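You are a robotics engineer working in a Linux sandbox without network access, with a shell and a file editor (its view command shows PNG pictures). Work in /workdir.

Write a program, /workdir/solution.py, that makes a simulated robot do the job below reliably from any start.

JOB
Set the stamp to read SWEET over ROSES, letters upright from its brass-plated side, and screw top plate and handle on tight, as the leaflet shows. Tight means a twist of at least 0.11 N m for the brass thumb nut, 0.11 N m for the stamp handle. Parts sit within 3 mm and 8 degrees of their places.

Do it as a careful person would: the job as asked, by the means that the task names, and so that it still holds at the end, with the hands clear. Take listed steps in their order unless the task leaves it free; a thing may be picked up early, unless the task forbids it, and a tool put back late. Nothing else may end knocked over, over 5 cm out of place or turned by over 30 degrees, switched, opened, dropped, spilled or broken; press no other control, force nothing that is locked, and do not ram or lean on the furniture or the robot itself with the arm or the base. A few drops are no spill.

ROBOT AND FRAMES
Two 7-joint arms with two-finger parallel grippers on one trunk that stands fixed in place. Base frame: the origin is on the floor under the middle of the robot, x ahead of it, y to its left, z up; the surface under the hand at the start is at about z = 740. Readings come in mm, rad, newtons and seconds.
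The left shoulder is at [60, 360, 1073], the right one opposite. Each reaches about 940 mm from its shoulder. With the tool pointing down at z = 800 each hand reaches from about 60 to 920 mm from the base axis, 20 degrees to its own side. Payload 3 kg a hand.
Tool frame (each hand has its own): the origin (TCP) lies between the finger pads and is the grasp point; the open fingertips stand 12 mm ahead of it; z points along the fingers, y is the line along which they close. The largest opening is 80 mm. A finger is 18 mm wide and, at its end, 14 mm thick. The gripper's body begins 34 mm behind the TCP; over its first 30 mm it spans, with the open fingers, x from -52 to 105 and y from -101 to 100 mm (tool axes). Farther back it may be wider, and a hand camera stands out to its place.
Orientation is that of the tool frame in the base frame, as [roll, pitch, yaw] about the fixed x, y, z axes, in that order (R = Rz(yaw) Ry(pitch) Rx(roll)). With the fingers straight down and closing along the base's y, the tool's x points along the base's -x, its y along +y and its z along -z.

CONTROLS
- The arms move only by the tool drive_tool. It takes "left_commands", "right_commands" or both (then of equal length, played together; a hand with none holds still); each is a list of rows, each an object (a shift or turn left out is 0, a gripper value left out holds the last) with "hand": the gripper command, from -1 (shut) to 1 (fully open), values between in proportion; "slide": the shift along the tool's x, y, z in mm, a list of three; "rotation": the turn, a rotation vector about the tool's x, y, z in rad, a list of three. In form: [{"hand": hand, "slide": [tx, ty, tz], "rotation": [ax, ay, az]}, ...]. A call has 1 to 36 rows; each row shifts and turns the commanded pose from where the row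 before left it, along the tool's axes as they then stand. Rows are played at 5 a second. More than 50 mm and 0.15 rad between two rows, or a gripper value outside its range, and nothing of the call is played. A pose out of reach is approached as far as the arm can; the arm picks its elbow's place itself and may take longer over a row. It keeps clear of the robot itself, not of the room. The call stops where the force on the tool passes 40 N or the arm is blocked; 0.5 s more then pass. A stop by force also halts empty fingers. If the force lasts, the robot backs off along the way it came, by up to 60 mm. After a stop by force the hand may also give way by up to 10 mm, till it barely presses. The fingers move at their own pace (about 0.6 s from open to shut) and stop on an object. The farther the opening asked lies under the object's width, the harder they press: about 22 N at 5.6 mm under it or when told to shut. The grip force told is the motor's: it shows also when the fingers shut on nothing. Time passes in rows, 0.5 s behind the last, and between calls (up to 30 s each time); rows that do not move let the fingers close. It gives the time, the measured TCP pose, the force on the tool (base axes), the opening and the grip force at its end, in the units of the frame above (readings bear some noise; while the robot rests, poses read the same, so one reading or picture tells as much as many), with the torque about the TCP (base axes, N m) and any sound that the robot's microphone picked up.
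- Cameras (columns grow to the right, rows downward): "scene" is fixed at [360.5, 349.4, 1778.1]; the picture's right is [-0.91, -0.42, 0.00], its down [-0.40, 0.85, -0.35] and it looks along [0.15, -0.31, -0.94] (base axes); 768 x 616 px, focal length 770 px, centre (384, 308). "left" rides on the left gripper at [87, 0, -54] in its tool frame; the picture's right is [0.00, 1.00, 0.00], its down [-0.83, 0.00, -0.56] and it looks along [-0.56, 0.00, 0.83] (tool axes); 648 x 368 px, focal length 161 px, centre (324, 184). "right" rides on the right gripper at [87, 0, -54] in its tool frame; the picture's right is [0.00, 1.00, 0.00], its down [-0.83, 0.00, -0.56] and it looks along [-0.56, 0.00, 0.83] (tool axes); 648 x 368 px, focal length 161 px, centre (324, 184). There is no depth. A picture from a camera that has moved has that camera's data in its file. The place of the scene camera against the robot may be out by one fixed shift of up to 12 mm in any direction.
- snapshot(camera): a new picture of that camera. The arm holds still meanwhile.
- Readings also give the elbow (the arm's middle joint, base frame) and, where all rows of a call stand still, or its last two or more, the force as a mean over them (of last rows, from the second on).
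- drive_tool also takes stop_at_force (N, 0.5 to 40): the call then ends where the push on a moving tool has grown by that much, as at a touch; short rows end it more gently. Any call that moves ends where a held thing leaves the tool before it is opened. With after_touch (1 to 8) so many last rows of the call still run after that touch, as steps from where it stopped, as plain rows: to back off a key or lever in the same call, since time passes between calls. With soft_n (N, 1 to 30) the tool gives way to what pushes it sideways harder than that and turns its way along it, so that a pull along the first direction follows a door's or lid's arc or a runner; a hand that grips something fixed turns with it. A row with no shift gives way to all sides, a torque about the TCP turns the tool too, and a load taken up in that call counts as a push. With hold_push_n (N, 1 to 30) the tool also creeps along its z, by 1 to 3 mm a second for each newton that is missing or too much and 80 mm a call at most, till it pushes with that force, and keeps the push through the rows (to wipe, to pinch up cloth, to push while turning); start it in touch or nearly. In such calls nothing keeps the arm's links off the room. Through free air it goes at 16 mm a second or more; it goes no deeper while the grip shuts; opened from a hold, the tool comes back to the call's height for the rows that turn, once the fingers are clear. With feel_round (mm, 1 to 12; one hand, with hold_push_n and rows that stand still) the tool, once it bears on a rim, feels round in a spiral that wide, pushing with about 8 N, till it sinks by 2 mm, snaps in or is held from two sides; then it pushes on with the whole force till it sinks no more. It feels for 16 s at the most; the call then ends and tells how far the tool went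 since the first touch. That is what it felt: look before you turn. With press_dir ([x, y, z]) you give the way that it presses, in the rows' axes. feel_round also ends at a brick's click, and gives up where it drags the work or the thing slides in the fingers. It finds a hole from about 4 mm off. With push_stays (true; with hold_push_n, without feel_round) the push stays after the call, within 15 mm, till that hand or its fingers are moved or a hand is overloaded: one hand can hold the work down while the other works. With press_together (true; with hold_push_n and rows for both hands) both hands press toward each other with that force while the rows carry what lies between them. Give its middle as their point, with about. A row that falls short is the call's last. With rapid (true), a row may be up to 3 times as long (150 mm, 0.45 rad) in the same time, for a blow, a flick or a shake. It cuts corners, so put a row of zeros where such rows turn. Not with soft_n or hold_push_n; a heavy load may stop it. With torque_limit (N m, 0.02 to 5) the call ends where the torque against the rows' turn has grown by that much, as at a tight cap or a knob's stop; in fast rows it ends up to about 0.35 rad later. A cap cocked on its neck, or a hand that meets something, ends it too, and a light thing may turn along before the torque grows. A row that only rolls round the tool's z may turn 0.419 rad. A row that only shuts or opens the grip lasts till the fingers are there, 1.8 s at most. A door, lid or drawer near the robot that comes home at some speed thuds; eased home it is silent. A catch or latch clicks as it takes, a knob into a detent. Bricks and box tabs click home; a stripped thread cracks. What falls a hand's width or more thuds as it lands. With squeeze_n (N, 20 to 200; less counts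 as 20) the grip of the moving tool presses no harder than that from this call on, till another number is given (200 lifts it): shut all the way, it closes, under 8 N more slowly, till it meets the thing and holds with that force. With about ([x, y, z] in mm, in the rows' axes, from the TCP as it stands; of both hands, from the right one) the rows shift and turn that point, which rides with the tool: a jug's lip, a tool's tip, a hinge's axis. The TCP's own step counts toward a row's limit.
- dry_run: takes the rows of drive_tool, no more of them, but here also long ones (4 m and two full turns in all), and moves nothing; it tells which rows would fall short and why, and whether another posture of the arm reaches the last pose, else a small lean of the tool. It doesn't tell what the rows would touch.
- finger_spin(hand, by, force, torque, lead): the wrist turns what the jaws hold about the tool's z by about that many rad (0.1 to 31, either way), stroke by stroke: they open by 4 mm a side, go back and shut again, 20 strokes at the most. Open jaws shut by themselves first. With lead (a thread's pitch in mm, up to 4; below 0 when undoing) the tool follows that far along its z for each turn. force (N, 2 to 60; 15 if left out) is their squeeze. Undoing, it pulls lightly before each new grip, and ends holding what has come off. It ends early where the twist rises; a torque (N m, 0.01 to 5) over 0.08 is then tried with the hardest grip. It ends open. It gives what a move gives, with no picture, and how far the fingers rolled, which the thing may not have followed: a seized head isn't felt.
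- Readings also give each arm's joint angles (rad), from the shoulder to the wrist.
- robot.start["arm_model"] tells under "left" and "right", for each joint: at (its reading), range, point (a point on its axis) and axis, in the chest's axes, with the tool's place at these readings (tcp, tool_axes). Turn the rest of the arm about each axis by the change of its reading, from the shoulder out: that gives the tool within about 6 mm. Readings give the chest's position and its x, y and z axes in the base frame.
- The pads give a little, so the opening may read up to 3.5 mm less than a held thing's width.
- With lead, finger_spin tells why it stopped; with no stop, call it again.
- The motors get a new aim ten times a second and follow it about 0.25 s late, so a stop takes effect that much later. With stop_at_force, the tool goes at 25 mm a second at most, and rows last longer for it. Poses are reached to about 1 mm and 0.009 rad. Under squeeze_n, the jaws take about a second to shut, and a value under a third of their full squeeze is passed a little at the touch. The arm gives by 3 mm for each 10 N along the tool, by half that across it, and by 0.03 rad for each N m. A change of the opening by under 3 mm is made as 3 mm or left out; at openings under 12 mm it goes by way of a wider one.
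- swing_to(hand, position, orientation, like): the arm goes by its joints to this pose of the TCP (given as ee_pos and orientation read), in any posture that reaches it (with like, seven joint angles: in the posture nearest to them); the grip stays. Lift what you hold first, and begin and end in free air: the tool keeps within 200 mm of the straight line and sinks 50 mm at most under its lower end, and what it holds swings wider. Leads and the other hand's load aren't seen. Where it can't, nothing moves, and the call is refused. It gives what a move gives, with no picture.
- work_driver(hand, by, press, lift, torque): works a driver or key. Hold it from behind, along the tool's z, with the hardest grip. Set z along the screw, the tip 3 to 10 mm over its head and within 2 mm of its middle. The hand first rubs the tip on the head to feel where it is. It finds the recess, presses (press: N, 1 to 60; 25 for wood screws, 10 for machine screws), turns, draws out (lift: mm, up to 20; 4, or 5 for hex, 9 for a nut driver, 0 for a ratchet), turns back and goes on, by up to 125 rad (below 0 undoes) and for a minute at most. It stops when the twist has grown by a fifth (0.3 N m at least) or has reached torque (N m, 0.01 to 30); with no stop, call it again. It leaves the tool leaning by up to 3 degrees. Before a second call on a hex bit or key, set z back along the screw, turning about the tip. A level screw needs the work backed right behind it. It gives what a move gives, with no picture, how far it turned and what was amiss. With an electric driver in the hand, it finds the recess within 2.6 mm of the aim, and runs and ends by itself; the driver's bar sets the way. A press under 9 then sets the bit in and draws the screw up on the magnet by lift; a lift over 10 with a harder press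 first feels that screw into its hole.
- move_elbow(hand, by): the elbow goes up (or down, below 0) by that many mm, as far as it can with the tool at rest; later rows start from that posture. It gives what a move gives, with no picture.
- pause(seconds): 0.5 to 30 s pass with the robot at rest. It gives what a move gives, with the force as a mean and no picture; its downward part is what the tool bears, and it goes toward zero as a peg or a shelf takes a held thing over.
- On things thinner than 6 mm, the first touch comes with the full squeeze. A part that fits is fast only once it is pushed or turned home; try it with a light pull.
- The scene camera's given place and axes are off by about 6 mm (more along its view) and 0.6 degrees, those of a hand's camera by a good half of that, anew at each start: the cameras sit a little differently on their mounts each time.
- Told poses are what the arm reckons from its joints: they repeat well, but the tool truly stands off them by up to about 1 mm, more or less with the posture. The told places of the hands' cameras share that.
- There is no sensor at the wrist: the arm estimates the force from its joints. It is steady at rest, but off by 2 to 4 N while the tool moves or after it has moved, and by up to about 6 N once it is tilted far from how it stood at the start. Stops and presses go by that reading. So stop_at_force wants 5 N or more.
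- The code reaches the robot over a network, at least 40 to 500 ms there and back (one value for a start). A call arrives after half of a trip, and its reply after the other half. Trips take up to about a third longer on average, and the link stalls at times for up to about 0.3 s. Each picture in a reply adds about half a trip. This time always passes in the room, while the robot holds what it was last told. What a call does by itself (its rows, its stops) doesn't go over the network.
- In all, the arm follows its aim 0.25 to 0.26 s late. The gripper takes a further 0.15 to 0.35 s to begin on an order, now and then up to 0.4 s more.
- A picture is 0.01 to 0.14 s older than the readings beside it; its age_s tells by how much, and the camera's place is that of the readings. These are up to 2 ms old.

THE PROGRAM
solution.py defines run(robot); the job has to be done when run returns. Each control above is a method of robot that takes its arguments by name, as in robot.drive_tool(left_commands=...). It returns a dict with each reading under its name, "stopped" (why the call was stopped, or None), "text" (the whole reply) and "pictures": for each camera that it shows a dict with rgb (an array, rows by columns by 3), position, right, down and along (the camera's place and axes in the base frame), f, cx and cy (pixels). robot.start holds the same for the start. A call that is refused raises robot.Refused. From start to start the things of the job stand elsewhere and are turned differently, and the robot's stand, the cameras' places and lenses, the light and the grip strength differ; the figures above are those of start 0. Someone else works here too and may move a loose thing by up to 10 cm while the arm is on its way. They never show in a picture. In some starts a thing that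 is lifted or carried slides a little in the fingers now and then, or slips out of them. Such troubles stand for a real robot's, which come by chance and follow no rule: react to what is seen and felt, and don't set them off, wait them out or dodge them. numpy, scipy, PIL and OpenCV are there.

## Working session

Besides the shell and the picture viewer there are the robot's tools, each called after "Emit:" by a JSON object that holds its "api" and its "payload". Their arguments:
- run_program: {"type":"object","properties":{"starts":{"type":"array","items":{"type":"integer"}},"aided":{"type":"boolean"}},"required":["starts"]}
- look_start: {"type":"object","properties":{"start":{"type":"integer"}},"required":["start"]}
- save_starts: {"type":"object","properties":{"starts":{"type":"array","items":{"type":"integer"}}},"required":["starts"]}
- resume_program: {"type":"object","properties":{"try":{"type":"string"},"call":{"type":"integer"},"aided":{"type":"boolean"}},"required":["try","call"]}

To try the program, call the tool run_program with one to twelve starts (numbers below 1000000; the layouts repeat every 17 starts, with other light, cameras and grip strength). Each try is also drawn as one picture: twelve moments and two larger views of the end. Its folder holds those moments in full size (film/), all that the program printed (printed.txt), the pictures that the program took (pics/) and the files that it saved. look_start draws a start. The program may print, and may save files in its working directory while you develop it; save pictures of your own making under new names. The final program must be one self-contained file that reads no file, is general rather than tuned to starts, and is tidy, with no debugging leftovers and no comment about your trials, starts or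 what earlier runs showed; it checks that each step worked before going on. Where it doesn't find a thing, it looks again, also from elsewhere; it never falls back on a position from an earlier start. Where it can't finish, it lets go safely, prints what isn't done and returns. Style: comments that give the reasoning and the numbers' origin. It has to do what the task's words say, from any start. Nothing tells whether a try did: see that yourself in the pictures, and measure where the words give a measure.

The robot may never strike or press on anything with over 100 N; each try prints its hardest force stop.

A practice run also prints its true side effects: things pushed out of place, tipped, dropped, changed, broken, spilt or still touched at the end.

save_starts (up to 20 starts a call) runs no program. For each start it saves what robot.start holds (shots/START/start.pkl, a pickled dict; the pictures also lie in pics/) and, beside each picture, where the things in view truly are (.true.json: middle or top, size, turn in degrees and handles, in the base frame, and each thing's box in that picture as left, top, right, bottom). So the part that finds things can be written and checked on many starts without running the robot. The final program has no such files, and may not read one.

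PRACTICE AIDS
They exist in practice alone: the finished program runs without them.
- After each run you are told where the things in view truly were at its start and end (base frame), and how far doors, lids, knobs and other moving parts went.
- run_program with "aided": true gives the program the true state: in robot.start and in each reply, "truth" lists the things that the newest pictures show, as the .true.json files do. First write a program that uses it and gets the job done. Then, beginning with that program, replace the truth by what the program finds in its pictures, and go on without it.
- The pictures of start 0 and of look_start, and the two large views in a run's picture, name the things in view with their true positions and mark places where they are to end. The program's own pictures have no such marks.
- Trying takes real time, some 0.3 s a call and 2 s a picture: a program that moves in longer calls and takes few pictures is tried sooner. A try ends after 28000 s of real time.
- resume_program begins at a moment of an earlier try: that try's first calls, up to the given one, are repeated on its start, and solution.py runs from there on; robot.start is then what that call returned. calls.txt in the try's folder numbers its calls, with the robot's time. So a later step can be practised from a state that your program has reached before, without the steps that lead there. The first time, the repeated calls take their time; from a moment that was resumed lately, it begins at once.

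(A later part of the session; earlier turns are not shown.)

Emit:
{"api": "run_program", "payload": {"starts": [3000,3001,3002,3003,3004,3005,3006,3007,3008,3009,3010,3011]}}

```text
start 3000: the program ran to its end; ended at 1865 s after 691 calls; force stops 0; side effects: none; picture: runs/043_start3000/film.png
truly, at the start (base frame, mm): letter block middle [548.0, -262.0, 765.0], turned -39.0 degrees; letter block middle [585.0, 107.0, 765.0], turned 149.0 degrees; letter block middle [783.0, -300.0, 765.0], turned 150.0 degrees; letter block middle [647.0, 354.0, 756.0], turned -162.0 degrees; letter block middle [556.0, 258.0, 765.0], turned -168.0 degrees; letter block middle [817.0, -197.0, 756.0], turned 28.0 degrees; letter block middle [779.0, -125.0, 765.0], turned -108.0 degrees; letter block middle [602.0, 204.0, 765.0], turned 171.0 degrees; letter block middle [698.0, -296.0, 765.0], turned 107.0 degrees; letter block middle [593.0, 241.0, 765.0], turned 124.0 degrees; clear top plate middle [597.0, -10.0, 764.0], turned -90.0 degrees; brass thumb nut middle [787.0, 165.0, 756.0], turned 114.0 degrees; brass thumb nut middle [539.0, -128.0, 756.0], turned 57.0 degrees; stamp handle middle [496.0, 117.0, 753.0], turned -171.0 degrees; stamp project board middle [667.0, -10.0, 748.0], turned -90.0 degrees; stamp holder middle [722.0, -10.0, 773.0], turned -90.0 degrees
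truly, at the end (base frame, mm): letter block middle [706.0, -11.0, 767.0], turned -90.0 degrees; letter block middle [739.0, 12.0, 767.0], turned -89.0 degrees; letter block middle [739.0, -33.0, 767.0], turned -89.0 degrees; letter block middle [706.0, -33.0, 767.0], turned -90.0 degrees; letter block middle [740.0, -54.0, 767.0], turned -89.0 degrees; letter block middle [705.0, 33.0, 767.0], turned -89.0 degrees; letter block middle [705.0, 12.0, 767.0], turned -90.0 degrees; letter block middle [739.0, 34.0, 767.0], turned -89.0 degrees; letter block middle [739.0, -10.0, 767.0], turned -89.0 degrees; letter block middle [706.0, -55.0, 767.0], turned -90.0 degrees; clear top plate middle [721.0, -10.0, 790.0], turned -90.0 degrees; brass thumb nut middle [723.0, -77.0, 796.0], turned 14.0 degrees; brass thumb nut middle [722.0, 57.0, 796.0], turned 78.0 degrees; stamp handle middle [721.0, -10.0, 810.0], turned 105.0 degrees; floral cloth middle [794.0, -525.0, 766.0], its own corners [[838.0, -569.0, 740.0], [747.0, -663.0, 758.0], [662.0, -445.0, 740.0], [809.0, -343.0, 740.0]], 29% lying open
At letter 3 of SWEET: the block slipped out of the fingers.
At letter 5 of SWEET: the block slipped out of the fingers.
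The stamp is set and screwed tight.

start 3001: the program ran to its end; ended at 1405 s after 635 calls; force stops 0; side effects: none; picture: runs/043_start3001/film.png
truly, at the start (base frame, mm): letter block middle [908.0, -245.0, 756.0], turned 20.0 degrees; letter block middle [609.0, 335.0, 749.0], turned 150.0 degrees; letter block middle [776.0, -301.0, 765.0], turned -33.0 degrees; letter block middle [632.0, 187.0, 765.0], turned 74.0 degrees; letter block middle [778.0, 264.0, 765.0], turned -24.0 degrees; letter block middle [502.0, -230.0, 756.0], turned 25.0 degrees; letter block middle [640.0, -128.0, 765.0], turned -116.0 degrees; letter block middle [744.0, -117.0, 765.0], turned 0.0 degrees; letter block middle [783.0, -86.0, 765.0], turned 99.0 degrees; letter block middle [694.0, 259.0, 765.0], turned -172.0 degrees; clear top plate middle [622.0, 20.0, 762.0], turned 89.0 degrees; brass thumb nut middle [635.0, 270.0, 756.0], turned -175.0 degrees; brass thumb nut middle [787.0, 102.0, 756.0], turned 47.0 degrees; stamp handle middle [579.0, -240.0, 763.0], turned -159.0 degrees; stamp project board middle [667.0, -10.0, 748.0], turned -90.0 degrees; stamp holder middle [722.0, -10.0, 773.0], turned -90.0 degrees
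truly, at the end (base frame, mm): letter block middle [705.0, -55.0, 767.0], turned -90.0 degrees; letter block middle [738.0, 11.0, 767.0], turned -89.0 degrees; letter block middle [739.0, -11.0, 767.0], turned -89.0 degrees; letter block middle [705.0, -33.0, 767.0], turned -90.0 degrees; letter block middle [739.0, -55.0, 767.0], turned -90.0 degrees; letter block middle [705.0, 33.0, 767.0], turned -89.0 degrees; letter block middle [705.0, 11.0, 767.0], turned -90.0 degrees; letter block middle [705.0, -11.0, 767.0], turned -90.0 degrees; letter block middle [739.0, -33.0, 767.0], turned -89.0 degrees; letter block middle [738.0, 33.0, 767.0], turned -90.0 degrees; clear top plate middle [721.0, -11.0, 790.0], turned 90.0 degrees; brass thumb nut middle [721.0, 56.0, 796.0], turned 178.0 degrees; brass thumb nut middle [722.0, -78.0, 796.0], turned -54.0 degrees; stamp handle middle [721.0, -11.0, 810.0], turned -74.0 degrees; floral cloth middle [794.0, -525.0, 766.0], its own corners [[837.0, -570.0, 740.0], [747.0, -664.0, 758.0], [662.0, -445.0, 740.0], [809.0, -343.0, 740.0]], 29% lying open
At letter 2 of SWEET: the block is not where it was.
The stamp is set and screwed tight.

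start 3002: the program ran to its end; ended at 1521 s after 635 calls; force stops 0; side effects: none; picture: runs/043_start3002/film.png
truly, at the start (base frame, mm): letter block middle [741.0, -239.0, 765.0], turned 40.0 degrees; letter block middle [653.0, 209.0, 765.0], turned -13.0 degrees; letter block middle [467.0, -203.0, 749.0], turned 34.0 degrees; letter block middle [555.0, 202.0, 765.0], turned -68.0 degrees; letter block middle [709.0, 302.0, 756.0], turned 174.0 degrees; letter block middle [459.0, -296.0, 749.0], turned 157.0 degrees; letter block middle [599.0, -151.0, 765.0], turned -1.0 degrees; letter block middle [506.0, 109.0, 765.0], turned 166.0 degrees; letter block middle [597.0, -196.0, 765.0], turned 54.0 degrees; letter block middle [619.0, 44.0, 765.0], turned -107.0 degrees; clear top plate middle [547.0, -60.0, 764.0], turned -90.0 degrees; brass thumb nut middle [609.0, 225.0, 756.0], turned -107.0 degrees; brass thumb nut middle [450.0, -135.0, 747.0], turned 99.0 degrees; stamp handle middle [408.0, 71.0, 753.0], turned -7.0 degrees; stamp project board middle [617.0, -60.0, 748.0], turned -90.0 degrees; stamp holder middle [672.0, -60.0, 773.0], turned -90.0 degrees
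truly, at the end (base frame, mm): letter block middle [656.0, -105.0, 767.0], turned -89.0 degrees; letter block middle [689.0, -38.0, 767.0], turned -88.0 degrees; letter block middle [655.0, -83.0, 767.0], turned -89.0 degrees; letter block middle [689.0, -60.0, 767.0], turned -89.0 degrees; letter block middle [690.0, -104.0, 767.0], turned -89.0 degrees; letter block middle [654.0, -17.0, 767.0], turned -89.0 degrees; letter block middle [655.0, -39.0, 767.0], turned -89.0 degrees; letter block middle [688.0, -16.0, 767.0], turned -89.0 degrees; letter block middle [690.0, -82.0, 767.0], turned -89.0 degrees; letter block middle [655.0, -61.0, 767.0], turned -89.0 degrees; clear top plate middle [673.0, -60.0, 790.0], turned -89.0 degrees; brass thumb nut middle [673.0, -128.0, 796.0], turned -118.0 degrees; brass thumb nut middle [672.0, 6.0, 796.0], turned -150.0 degrees; stamp handle middle [673.0, -60.0, 810.0], turned 105.0 degrees; floral cloth middle [744.0, -575.0, 766.0], its own corners [[788.0, -619.0, 740.0], [697.0, -713.0, 758.0], [613.0, -495.0, 740.0], [759.0, -393.0, 740.0]], 29% lying open
At letter 4 of ROSES: the block is not where it was.
The stamp is set and screwed tight.

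start 3003: the program ran to its end; ended at 1425 s after 596 calls; force stops 0; side effects: none; picture: runs/043_start3003/film.png
truly, at the start (base frame, mm): letter block middle [662.0, -292.0, 765.0], turned -82.0 degrees; letter block middle [619.0, 241.0, 765.0], turned 159.0 degrees; letter block middle [564.0, -272.0, 765.0], turned -170.0 degrees; letter block middle [658.0, -90.0, 765.0], turned 62.0 degrees; letter block middle [597.0, 179.0, 765.0], turned 108.0 degrees; letter block middle [733.0, -307.0, 765.0], turned -173.0 degrees; letter block middle [774.0, 123.0, 765.0], turned -55.0 degrees; letter block middle [595.0, 99.0, 765.0], turned -74.0 degrees; letter block middle [576.0, -128.0, 765.0], turned -75.0 degrees; letter block middle [540.0, 117.0, 765.0], turned -120.0 degrees; clear top plate middle [597.0, -10.0, 764.0], turned -90.0 degrees; brass thumb nut middle [647.0, 281.0, 756.0], turned 112.0 degrees; brass thumb nut middle [583.0, 248.0, 756.0], turned 97.0 degrees; stamp handle middle [622.0, -219.0, 763.0], turned 4.0 degrees; stamp holder middle [722.0, -10.0, 773.0], turned -90.0 degrees; stamp project board middle [667.0, -10.0, 748.0], turned -90.0 degrees
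truly, at the end (base frame, mm): letter block middle [705.0, -55.0, 767.0], turned -90.0 degrees; letter block middle [738.0, 11.0, 767.0], turned -90.0 degrees; letter block middle [705.0, -33.0, 767.0], turned -90.0 degrees; letter block middle [738.0, -33.0, 767.0], turned -90.0 degrees; letter block middle [739.0, -55.0, 767.0], turned -90.0 degrees; letter block middle [704.0, 33.0, 767.0], turned -90.0 degrees; letter block middle [704.0, 11.0, 767.0], turned -90.0 degrees; letter block middle [738.0, 33.0, 767.0], turned -90.0 degrees; letter block middle [738.0, -11.0, 767.0], turned -90.0 degrees; letter block middle [705.0, -11.0, 767.0], turned -90.0 degrees; clear top plate middle [722.0, -11.0, 790.0], turned -90.0 degrees; brass thumb nut middle [721.0, 56.0, 796.0], turned 101.0 degrees; brass thumb nut middle [722.0, -78.0, 796.0], turned 124.0 degrees; stamp handle middle [722.0, -11.0, 810.0], turned 45.0 degrees; floral cloth middle [794.0, -525.0, 766.0], its own corners [[837.0, -570.0, 740.0], [747.0, -664.0, 758.0], [662.0, -445.0, 740.0], [809.0, -343.0, 740.0]], 29% lying open
At the right thumb nut: the thumb nut slipped out of the fingers.
The stamp is set and screwed tight.

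start 3004: the program ran to its end; ended at 1350 s after 550 calls; force stops 0; side effects: none; picture: runs/043_start3004/film.png
truly, at the start (base frame, mm): letter block middle [575.0, -190.0, 765.0], turned -66.0 degrees; letter block middle [740.0, 295.0, 765.0], turned -114.0 degrees; letter block middle [607.0, -17.0, 765.0], turned 10.0 degrees; letter block middle [561.0, 279.0, 765.0], turned -153.0 degrees; letter block middle [515.0, 384.0, 765.0], turned 105.0 degrees; letter block middle [585.0, -120.0, 765.0], turned -35.0 degrees; letter block middle [453.0, 13.0, 749.0], turned -101.0 degrees; letter block middle [643.0, 360.0, 765.0], turned -54.0 degrees; letter block middle [540.0, -29.0, 765.0], turned -89.0 degrees; letter block middle [698.0, 382.0, 765.0], turned -167.0 degrees; clear top plate middle [547.0, 90.0, 764.0], turned -90.0 degrees; brass thumb nut middle [465.0, 189.0, 747.0], turned -98.0 degrees; brass thumb nut middle [604.0, 421.0, 747.0], turned -76.0 degrees; stamp handle middle [535.0, -89.0, 763.0], turned 104.0 degrees; stamp project board middle [617.0, 90.0, 748.0], turned -90.0 degrees; stamp holder middle [672.0, 90.0, 773.0], turned -90.0 degrees
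truly, at the end (base frame, mm): letter block middle [655.0, 46.0, 767.0], turned -91.0 degrees; letter block middle [689.0, 112.0, 767.0], turned -90.0 degrees; letter block middle [689.0, 68.0, 767.0], turned -91.0 degrees; letter block middle [655.0, 68.0, 767.0], turned -90.0 degrees; letter block middle [689.0, 46.0, 767.0], turned -90.0 degrees; letter block middle [656.0, 135.0, 767.0], turned -91.0 degrees; letter block middle [656.0, 112.0, 767.0], turned -90.0 degrees; letter block middle [690.0, 134.0, 767.0], turned -91.0 degrees; letter block middle [689.0, 90.0, 767.0], turned -91.0 degrees; letter block middle [655.0, 91.0, 767.0], turned -90.0 degrees; clear top plate middle [672.0, 91.0, 790.0], turned -91.0 degrees; brass thumb nut middle [672.0, 23.0, 796.0], turned 143.0 degrees; brass thumb nut middle [673.0, 157.0, 796.0], turned -55.0 degrees; stamp handle middle [672.0, 91.0, 810.0], turned 45.0 degrees; floral cloth middle [744.0, -425.0, 766.0], its own corners [[787.0, -470.0, 740.0], [697.0, -564.0, 758.0], [612.0, -345.0, 740.0], [759.0, -243.0, 740.0]], 29% lying open; blue t-shirt middle [488.0, -869.0, 742.0], its own corners (two of the hem, then the upper outer ends) [[233.0, -741.0, 742.0], [285.0, -1070.0, 742.0], [641.0, -1100.0, 743.0], [562.0, -602.0, 743.0]], the middle of its top edge [688.0, -837.0, 742.0], 100% lying open
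The stamp is set and screwed tight.

start 3005: the program ran to its end; ended at 1261 s after 528 calls; force stops 0; side effects: none; picture: runs/043_start3005/film.png
truly, at the start (base frame, mm): letter block middle [736.0, -122.0, 765.0], turned -70.0 degrees; letter block middle [587.0, 331.0, 765.0], turned 142.0 degrees; letter block middle [549.0, -64.0, 765.0], turned -89.0 degrees; letter block middle [598.0, -44.0, 765.0], turned -163.0 degrees; letter block middle [475.0, 212.0, 756.0], turned -55.0 degrees; letter block middle [514.0, -91.0, 765.0], turned -11.0 degrees; letter block middle [811.0, -158.0, 756.0], turned 33.0 degrees; letter block middle [564.0, 383.0, 765.0], turned 162.0 degrees; letter block middle [493.0, -129.0, 765.0], turned 130.0 degrees; letter block middle [687.0, 460.0, 756.0], turned -136.0 degrees; clear top plate middle [547.0, 90.0, 764.0], turned -90.0 degrees; brass thumb nut middle [516.0, 201.0, 756.0], turned 170.0 degrees; brass thumb nut middle [558.0, -30.0, 756.0], turned 165.0 degrees; stamp handle middle [619.0, -195.0, 763.0], turned 15.0 degrees; floral cloth middle [744.0, -425.0, 766.0], its own corners [[788.0, -469.0, 740.0], [697.0, -563.0, 758.0], [612.0, -345.0, 740.0], [759.0, -243.0, 740.0]], 29% lying open; stamp project board middle [617.0, 90.0, 748.0], turned -90.0 degrees
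truly, at the end (base frame, mm): letter block middle [654.0, 46.0, 767.0], turned -90.0 degrees; letter block middle [688.0, 111.0, 767.0], turned -91.0 degrees; letter block middle [655.0, 68.0, 767.0], turned -89.0 degrees; letter block middle [689.0, 89.0, 767.0], turned -90.0 degrees; letter block middle [689.0, 45.0, 767.0], turned -91.0 degrees; letter block middle [655.0, 134.0, 767.0], turned -90.0 degrees; letter block middle [654.0, 111.0, 767.0], turned -90.0 degrees; letter block middle [655.0, 89.0, 767.0], turned -89.0 degrees; letter block middle [688.0, 67.0, 767.0], turned -91.0 degrees; letter block middle [689.0, 134.0, 767.0], turned -90.0 degrees; clear top plate middle [671.0, 88.0, 790.0], turned -90.0 degrees; brass thumb nut middle [671.0, 22.0, 796.0], turned 158.0 degrees; brass thumb nut middle [672.0, 156.0, 796.0], turned -177.0 degrees; stamp handle middle [671.0, 88.0, 810.0], turned -136.0 degrees; floral cloth middle [744.0, -425.0, 766.0], its own corners [[788.0, -469.0, 740.0], [697.0, -564.0, 758.0], [612.0, -345.0, 740.0], [759.0, -243.0, 740.0]], 29% lying open; blue t-shirt middle [489.0, -869.0, 742.0], its own corners (two of the hem, then the upper outer ends) [[234.0, -741.0, 742.0], [286.0, -1070.0, 742.0], [641.0, -1100.0, 743.0], [562.0, -602.0, 743.0]], the middle of its top edge [689.0, -837.0, 742.0], 100% lying open
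The stamp is set and screwed tight.

start 3006: the program ran to its end; ended at 1774 s after 747 calls; force stops 0; side effects: none; picture: runs/043_start3006/film.png
truly, at the start (base frame, mm): letter block middle [790.0, -282.0, 756.0], turned 70.0 degrees; letter block middle [508.0, 156.0, 765.0], turned 152.0 degrees; letter block middle [508.0, -154.0, 765.0], turned 176.0 degrees; letter block middle [581.0, 276.0, 765.0], turned 104.0 degrees; letter block middle [491.0, 105.0, 765.0], turned 117.0 degrees; letter block middle [629.0, -306.0, 765.0], turned 122.0 degrees; letter block middle [708.0, -299.0, 765.0], turned -44.0 degrees; letter block middle [634.0, 277.0, 765.0], turned -103.0 degrees; letter block middle [398.0, -102.0, 756.0], turned 150.0 degrees; letter block middle [736.0, 125.0, 765.0], turned -16.0 degrees; clear top plate middle [547.0, -10.0, 764.0], turned -90.0 degrees; brass thumb nut middle [726.0, 219.0, 756.0], turned 64.0 degrees; brass thumb nut middle [749.0, 305.0, 747.0], turned 13.0 degrees; stamp handle middle [455.0, -176.0, 753.0], turned -130.0 degrees; stamp holder middle [672.0, -10.0, 773.0], turned -90.0 degrees; stamp project board middle [617.0, -10.0, 748.0], turned -90.0 degrees
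truly, at the end (base frame, mm): letter block middle [655.0, -54.0, 767.0], turned -89.0 degrees; letter block middle [688.0, 13.0, 767.0], turned -89.0 degrees; letter block middle [688.0, -9.0, 767.0], turned -89.0 degrees; letter block middle [654.0, -31.0, 767.0], turned -89.0 degrees; letter block middle [688.0, -53.0, 767.0], turned -90.0 degrees; letter block middle [654.0, 34.0, 767.0], turned -89.0 degrees; letter block middle [654.0, 12.0, 767.0], turned -89.0 degrees; letter block middle [654.0, -9.0, 767.0], turned -89.0 degrees; letter block middle [688.0, -31.0, 767.0], turned -89.0 degrees; letter block middle [688.0, 35.0, 767.0], turned -89.0 degrees; clear top plate middle [672.0, -9.0, 790.0], turned -89.0 degrees; brass thumb nut middle [672.0, -77.0, 796.0], turned -33.0 degrees; brass thumb nut middle [671.0, 57.0, 796.0], turned 33.0 degrees; stamp handle middle [672.0, -9.0, 810.0], turned -164.0 degrees; floral cloth middle [744.0, -525.0, 766.0], its own corners [[788.0, -569.0, 740.0], [697.0, -663.0, 758.0], [612.0, -445.0, 740.0], [759.0, -343.0, 740.0]], 29% lying open
At letter 5 of SWEET: the block slipped out of the fingers.
At the handle: the handle has slid in the fingers.
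The stamp is set and screwed tight.

start 3007: the program ran to its end; ended at 1644 s after 722 calls; force stops 0; side effects: none; picture: runs/043_start3007/film.png
truly, at the start (base frame, mm): letter block middle [686.0, -69.0, 765.0], turned -120.0 degrees; letter block middle [826.0, 274.0, 765.0], turned -90.0 degrees; letter block middle [519.0, -54.0, 756.0], turned 116.0 degrees; letter block middle [569.0, 143.0, 756.0], turned 106.0 degrees; letter block middle [777.0, 317.0, 765.0], turned -35.0 degrees; letter block middle [629.0, -214.0, 765.0], turned -76.0 degrees; letter block middle [696.0, -149.0, 765.0], turned 165.0 degrees; letter block middle [612.0, 293.0, 765.0], turned 101.0 degrees; letter block middle [686.0, -218.0, 765.0], turned 15.0 degrees; letter block middle [649.0, 226.0, 765.0], turned 35.0 degrees; clear top plate middle [647.0, 40.0, 764.0], turned -90.0 degrees; brass thumb nut middle [525.0, -105.0, 747.0], turned -8.0 degrees; brass thumb nut middle [707.0, 372.0, 747.0], turned 15.0 degrees; stamp handle middle [604.0, -143.0, 763.0], turned 135.0 degrees; stamp project board middle [717.0, 40.0, 748.0], turned -90.0 degrees; stamp holder middle [772.0, 40.0, 773.0], turned -90.0 degrees
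truly, at the end (base frame, mm): letter block middle [756.0, 41.0, 767.0], turned -91.0 degrees; letter block middle [790.0, 63.0, 767.0], turned -91.0 degrees; letter block middle [789.0, 41.0, 767.0], turned -91.0 degrees; letter block middle [789.0, 19.0, 767.0], turned -91.0 degrees; letter block middle [789.0, -3.0, 767.0], turned -91.0 degrees; letter block middle [756.0, 85.0, 767.0], turned -91.0 degrees; letter block middle [756.0, 63.0, 767.0], turned -91.0 degrees; letter block middle [755.0, -3.0, 767.0], turned -91.0 degrees; letter block middle [755.0, 19.0, 767.0], turned -91.0 degrees; letter block middle [790.0, 85.0, 767.0], turned -91.0 degrees; clear top plate middle [773.0, 41.0, 790.0], turned -90.0 degrees; brass thumb nut middle [773.0, 108.0, 796.0], turned 10.0 degrees; brass thumb nut middle [772.0, -26.0, 796.0], turned -80.0 degrees; stamp handle middle [773.0, 41.0, 810.0], turned 45.0 degrees; floral cloth middle [844.0, -475.0, 766.0], its own corners [[888.0, -519.0, 740.0], [797.0, -613.0, 758.0], [712.0, -395.0, 740.0], [859.0, -293.0, 740.0]], 29% lying open; blue t-shirt middle [589.0, -919.0, 742.0], its own corners (two of the hem, then the upper outer ends) [[334.0, -791.0, 742.0], [386.0, -1120.0, 742.0], [741.0, -1150.0, 743.0], [662.0, -652.0, 743.0]], the middle of its top edge [789.0, -887.0, 742.0], 100% lying open
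At the right thumb nut: the thumb nut slipped out of the fingers.
At the handle: the handle has slid in the fingers.
The stamp is set and screwed tight.

start 3008: the program ran to its end; ended at 1620 s after 627 calls; force stops 0; side effects: none; picture: runs/043_start3008/film.png
truly, at the start (base frame, mm): letter block middle [781.0, -116.0, 765.0], turned -14.0 degrees; letter block middle [646.0, 221.0, 765.0], turned 1.0 degrees; letter block middle [626.0, -124.0, 765.0], turned 1.0 degrees; letter block middle [639.0, 306.0, 765.0], turned 36.0 degrees; letter block middle [770.0, 364.0, 765.0], turned 78.0 degrees; letter block middle [785.0, -156.0, 765.0], turned -162.0 degrees; letter block middle [619.0, -254.0, 756.0], turned 19.0 degrees; letter block middle [739.0, 450.0, 756.0], turned 9.0 degrees; letter block middle [599.0, -198.0, 765.0], turned 97.0 degrees; letter block middle [551.0, 312.0, 765.0], turned -155.0 degrees; clear top plate middle [597.0, 90.0, 764.0], turned -90.0 degrees; brass thumb nut middle [558.0, 235.0, 756.0], turned -113.0 degrees; brass thumb nut middle [678.0, 364.0, 756.0], turned -72.0 degrees; stamp handle middle [558.0, -64.0, 763.0], turned -19.0 degrees; stamp project board middle [667.0, 90.0, 748.0], turned -90.0 degrees; stamp holder middle [722.0, 90.0, 773.0], turned -90.0 degrees
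truly, at the end (base frame, mm): letter block middle [705.0, 46.0, 767.0], turned -91.0 degrees; letter block middle [739.0, 112.0, 767.0], turned -91.0 degrees; letter block middle [739.0, 67.0, 767.0], turned -90.0 degrees; letter block middle [739.0, 90.0, 767.0], turned -91.0 degrees; letter block middle [738.0, 46.0, 767.0], turned -91.0 degrees; letter block middle [705.0, 134.0, 767.0], turned -92.0 degrees; letter block middle [705.0, 112.0, 767.0], turned -90.0 degrees; letter block middle [739.0, 134.0, 767.0], turned -91.0 degrees; letter block middle [705.0, 68.0, 767.0], turned -91.0 degrees; letter block middle [705.0, 90.0, 767.0], turned -91.0 degrees; clear top plate middle [723.0, 90.0, 790.0], turned -90.0 degrees; brass thumb nut middle [723.0, 157.0, 796.0], turned -123.0 degrees; brass thumb nut middle [722.0, 23.0, 796.0], turned -53.0 degrees; stamp handle middle [723.0, 90.0, 810.0], turned -15.0 degrees; floral cloth middle [794.0, -425.0, 766.0], its own corners [[837.0, -470.0, 740.0], [747.0, -564.0, 758.0], [662.0, -345.0, 740.0], [809.0, -243.0, 740.0]], 29% lying open; blue t-shirt middle [538.0, -869.0, 742.0], its own corners (two of the hem, then the upper outer ends) [[283.0, -741.0, 742.0], [335.0, -1070.0, 742.0], [691.0, -1100.0, 743.0], [612.0, -602.0, 743.0]], the middle of its top edge [738.0, -837.0, 742.0], 100% lying open
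At the top plate: the top plate slipped out of the fingers.
The stamp is set and screwed tight.

start 3009: the program ran to its end; ended at 1554 s after 590 calls; force stops 0; side effects: none; picture: runs/043_start3009/film.png
truly, at the start (base frame, mm): letter block middle [553.0, -195.0, 765.0], turned 14.0 degrees; letter block middle [730.0, 209.0, 765.0], turned 90.0 degrees; letter block middle [787.0, -242.0, 749.0], turned 18.0 degrees; letter block middle [664.0, 391.0, 756.0], turned -176.0 degrees; letter block middle [538.0, 191.0, 765.0], turned 25.0 degrees; letter block middle [412.0, -111.0, 756.0], turned -4.0 degrees; letter block middle [453.0, -154.0, 756.0], turned 135.0 degrees; letter block middle [576.0, 165.0, 765.0], turned 82.0 degrees; letter block middle [427.0, -227.0, 756.0], turned 120.0 degrees; letter block middle [543.0, 246.0, 765.0], turned -95.0 degrees; clear top plate middle [547.0, 40.0, 764.0], turned -90.0 degrees; brass thumb nut middle [470.0, -58.0, 747.0], turned 144.0 degrees; brass thumb nut middle [597.0, 329.0, 756.0], turned -45.0 degrees; stamp handle middle [698.0, -237.0, 762.0], turned 159.0 degrees; stamp project board middle [617.0, 40.0, 748.0], turned -90.0 degrees; stamp holder middle [672.0, 40.0, 773.0], turned -90.0 degrees
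truly, at the end (base frame, mm): letter block middle [655.0, 40.0, 767.0], turned -91.0 degrees; letter block middle [689.0, 61.0, 767.0], turned -90.0 degrees; letter block middle [655.0, 18.0, 767.0], turned -90.0 degrees; letter block middle [689.0, 39.0, 767.0], turned -90.0 degrees; letter block middle [688.0, -5.0, 767.0], turned -90.0 degrees; letter block middle [655.0, 84.0, 767.0], turned -90.0 degrees; letter block middle [655.0, 62.0, 767.0], turned -90.0 degrees; letter block middle [655.0, -4.0, 767.0], turned -90.0 degrees; letter block middle [688.0, 17.0, 767.0], turned -90.0 degrees; letter block middle [689.0, 83.0, 767.0], turned -91.0 degrees; clear top plate middle [672.0, 39.0, 790.0], turned -91.0 degrees; brass thumb nut middle [672.0, -27.0, 796.0], turned -134.0 degrees; brass thumb nut middle [672.0, 107.0, 796.0], turned -56.0 degrees; stamp handle middle [672.0, 39.0, 810.0], turned 44.0 degrees; floral cloth middle [744.0, -475.0, 766.0], its own corners [[788.0, -519.0, 740.0], [697.0, -613.0, 758.0], [612.0, -395.0, 740.0], [759.0, -293.0, 740.0]], 29% lying open; blue t-shirt middle [489.0, -919.0, 742.0], its own corners (two of the hem, then the upper outer ends) [[234.0, -791.0, 742.0], [286.0, -1120.0, 742.0], [641.0, -1150.0, 743.0], [562.0, -652.0, 743.0]], the middle of its top edge [689.0, -887.0, 742.0], 100% lying open
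The stamp is set and screwed tight.

start 3010: the program ran to its end; ended at 1402 s after 610 calls; force stops 0; side effects: none; picture: runs/043_start3010/film.png
truly, at the start (base frame, mm): letter block middle [589.0, -111.0, 765.0], turned 165.0 degrees; letter block middle [822.0, 387.0, 756.0], turned -21.0 degrees; letter block middle [745.0, -9.0, 765.0], turned 14.0 degrees; letter block middle [583.0, 215.0, 765.0], turned -16.0 degrees; letter block middle [494.0, 282.0, 765.0], turned 78.0 degrees; letter block middle [521.0, -17.0, 765.0], turned 174.0 degrees; letter block middle [687.0, -13.0, 765.0], turned -170.0 degrees; letter block middle [810.0, 350.0, 756.0], turned 180.0 degrees; letter block middle [641.0, -181.0, 765.0], turned -159.0 degrees; letter block middle [639.0, 450.0, 756.0], turned -105.0 degrees; clear top plate middle [547.0, 90.0, 764.0], turned -90.0 degrees; brass thumb nut middle [690.0, 462.0, 747.0], turned 30.0 degrees; brass thumb nut middle [439.0, 200.0, 747.0], turned -4.0 degrees; stamp handle middle [584.0, -173.0, 763.0], turned -166.0 degrees; stamp holder middle [672.0, 90.0, 773.0], turned -90.0 degrees; stamp project board middle [617.0, 90.0, 748.0], turned -90.0 degrees
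truly, at the end (base frame, mm): letter block middle [688.0, 134.0, 767.0], turned -90.0 degrees; letter block middle [688.0, 112.0, 767.0], turned -90.0 degrees; letter block middle [654.0, 68.0, 767.0], turned -90.0 degrees; letter block middle [688.0, 46.0, 767.0], turned -90.0 degrees; letter block middle [654.0, 134.0, 767.0], turned -90.0 degrees; letter block middle [654.0, 112.0, 767.0], turned -90.0 degrees; letter block middle [654.0, 46.0, 767.0], turned -89.0 degrees; letter block middle [688.0, 68.0, 767.0], turned -90.0 degrees; letter block middle [654.0, 90.0, 767.0], turned -90.0 degrees; clear top plate middle [672.0, 90.0, 790.0], turned -90.0 degrees; brass thumb nut middle [671.0, 157.0, 796.0], turned -11.0 degrees; brass thumb nut middle [671.0, 23.0, 796.0], turned -14.0 degrees; stamp handle middle [672.0, 90.0, 810.0], turned 126.0 degrees; floral cloth middle [744.0, -425.0, 766.0], its own corners [[788.0, -469.0, 740.0], [697.0, -563.0, 758.0], [612.0, -345.0, 740.0], [759.0, -243.0, 740.0]], 29% lying open; blue t-shirt middle [489.0, -869.0, 742.0], its own corners (two of the hem, then the upper outer ends) [[234.0, -741.0, 742.0], [286.0, -1070.0, 742.0], [641.0, -1100.0, 743.0], [562.0, -602.0, 743.0]], the middle of its top edge [689.0, -837.0, 742.0], 100% lying open
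At letter 5 of SWEET: the block slipped out of the fingers.
The stamp is set and screwed tight.

start 3011: the program ran to its end; ended at 1731 s after 778 calls; force stops 0; side effects: none; picture: runs/043_start3011/film.png
truly, at the start (base frame, mm): letter block middle [456.0, -238.0, 756.0], turned 96.0 degrees; letter block middle [561.0, 150.0, 765.0], turned 3.0 degrees; letter block middle [767.0, -380.0, 749.0], turned -36.0 degrees; letter block middle [613.0, 116.0, 765.0], turned -180.0 degrees; letter block middle [599.0, 75.0, 765.0], turned 92.0 degrees; letter block middle [595.0, -290.0, 765.0], turned 167.0 degrees; letter block middle [518.0, -210.0, 756.0], turned -21.0 degrees; letter block middle [790.0, 100.0, 765.0], turned -16.0 degrees; letter block middle [648.0, -268.0, 765.0], turned -178.0 degrees; letter block middle [778.0, -172.0, 765.0], turned 73.0 degrees; clear top plate middle [613.0, -116.0, 763.0], turned 83.0 degrees; brass thumb nut middle [559.0, 230.0, 756.0], turned -21.0 degrees; brass thumb nut middle [746.0, 298.0, 747.0], turned 57.0 degrees; stamp handle middle [476.0, -134.0, 753.0], turned -9.0 degrees; stamp project board middle [667.0, -60.0, 748.0], turned -90.0 degrees; stamp holder middle [722.0, -60.0, 773.0], turned -90.0 degrees
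truly, at the end (base frame, mm): letter block middle [706.0, -59.0, 767.0], turned -90.0 degrees; letter block middle [739.0, -37.0, 767.0], turned -91.0 degrees; letter block middle [705.0, -81.0, 767.0], turned -90.0 degrees; letter block middle [739.0, -81.0, 767.0], turned -90.0 degrees; letter block middle [739.0, -103.0, 767.0], turned -90.0 degrees; letter block middle [706.0, -15.0, 767.0], turned -90.0 degrees; letter block middle [706.0, -37.0, 767.0], turned -90.0 degrees; letter block middle [705.0, -103.0, 767.0], turned -90.0 degrees; letter block middle [739.0, -59.0, 767.0], turned -90.0 degrees; letter block middle [740.0, -15.0, 767.0], turned -90.0 degrees; clear top plate middle [723.0, -59.0, 790.0], turned 89.0 degrees; brass thumb nut middle [722.0, -126.0, 796.0], turned -62.0 degrees; brass thumb nut middle [723.0, 8.0, 796.0], turned 43.0 degrees; stamp handle middle [723.0, -59.0, 810.0], turned 115.0 degrees; floral cloth middle [794.0, -575.0, 766.0], its own corners [[838.0, -619.0, 740.0], [747.0, -714.0, 759.0], [663.0, -495.0, 740.0], [809.0, -394.0, 740.0]], 29% lying open
At letter 4 of ROSES: the block slipped out of the fingers.
At the top plate: the top plate slipped out of the fingers.
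The stamp is set and screwed tight.
```

```bash
cd /workdir && ls runs/043_start3000 && cat runs/043_start3000/printed.txt && tail -40 runs/043_start3000/calls.txt | cut -c1-260
```

```text
calls.txt
film
film.png
pics
printed.txt
solution.py
At letter 3 of SWEET: the block slipped out of the fingers.
At letter 5 of SWEET: the block slipped out of the fingers.
The stamp is set and screwed tight.
652 1685.3 s drive_tool
653 1688.3 s drive_tool
654 1690.7 s drive_tool
655 1692.3 s drive_tool
656 1696.0 s drive_tool
657 1696.7 s snapshot
658 1698.4 s drive_tool
659 1699.6 s drive_tool
660 1703.9 s drive_tool
661 1705.3 s drive_tool
662 1706.9 s drive_tool
663 1708.1 s drive_tool
664 1709.3 s drive_tool
665 1710.5 s drive_tool
666 1713.7 s drive_tool
667 1742.7 s finger_spin
668 1744.4 s drive_tool
669 1746.1 s drive_tool
670 1748.0 s drive_tool
671 1752.0 s drive_tool
672 1753.4 s drive_tool
673 1755.0 s drive_tool
674 1758.2 s drive_tool
675 1817.7 s finger_spin
676 1819.5 s drive_tool
677 1821.1 s drive_tool
678 1823.6 s drive_tool
679 1827.7 s drive_tool
680 1829.2 s drive_tool
681 1831.1 s drive_tool
682 1834.1 s drive_tool
683 1846.6 s finger_spin
684 1848.4 s drive_tool
685 1850.1 s drive_tool
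686 1852.0 s drive_tool
687 1856.4 s drive_tool
688 1857.8 s drive_tool
689 1859.4 s drive_tool
690 1861.0 s drive_tool
691 1865.0 s drive_tool
```

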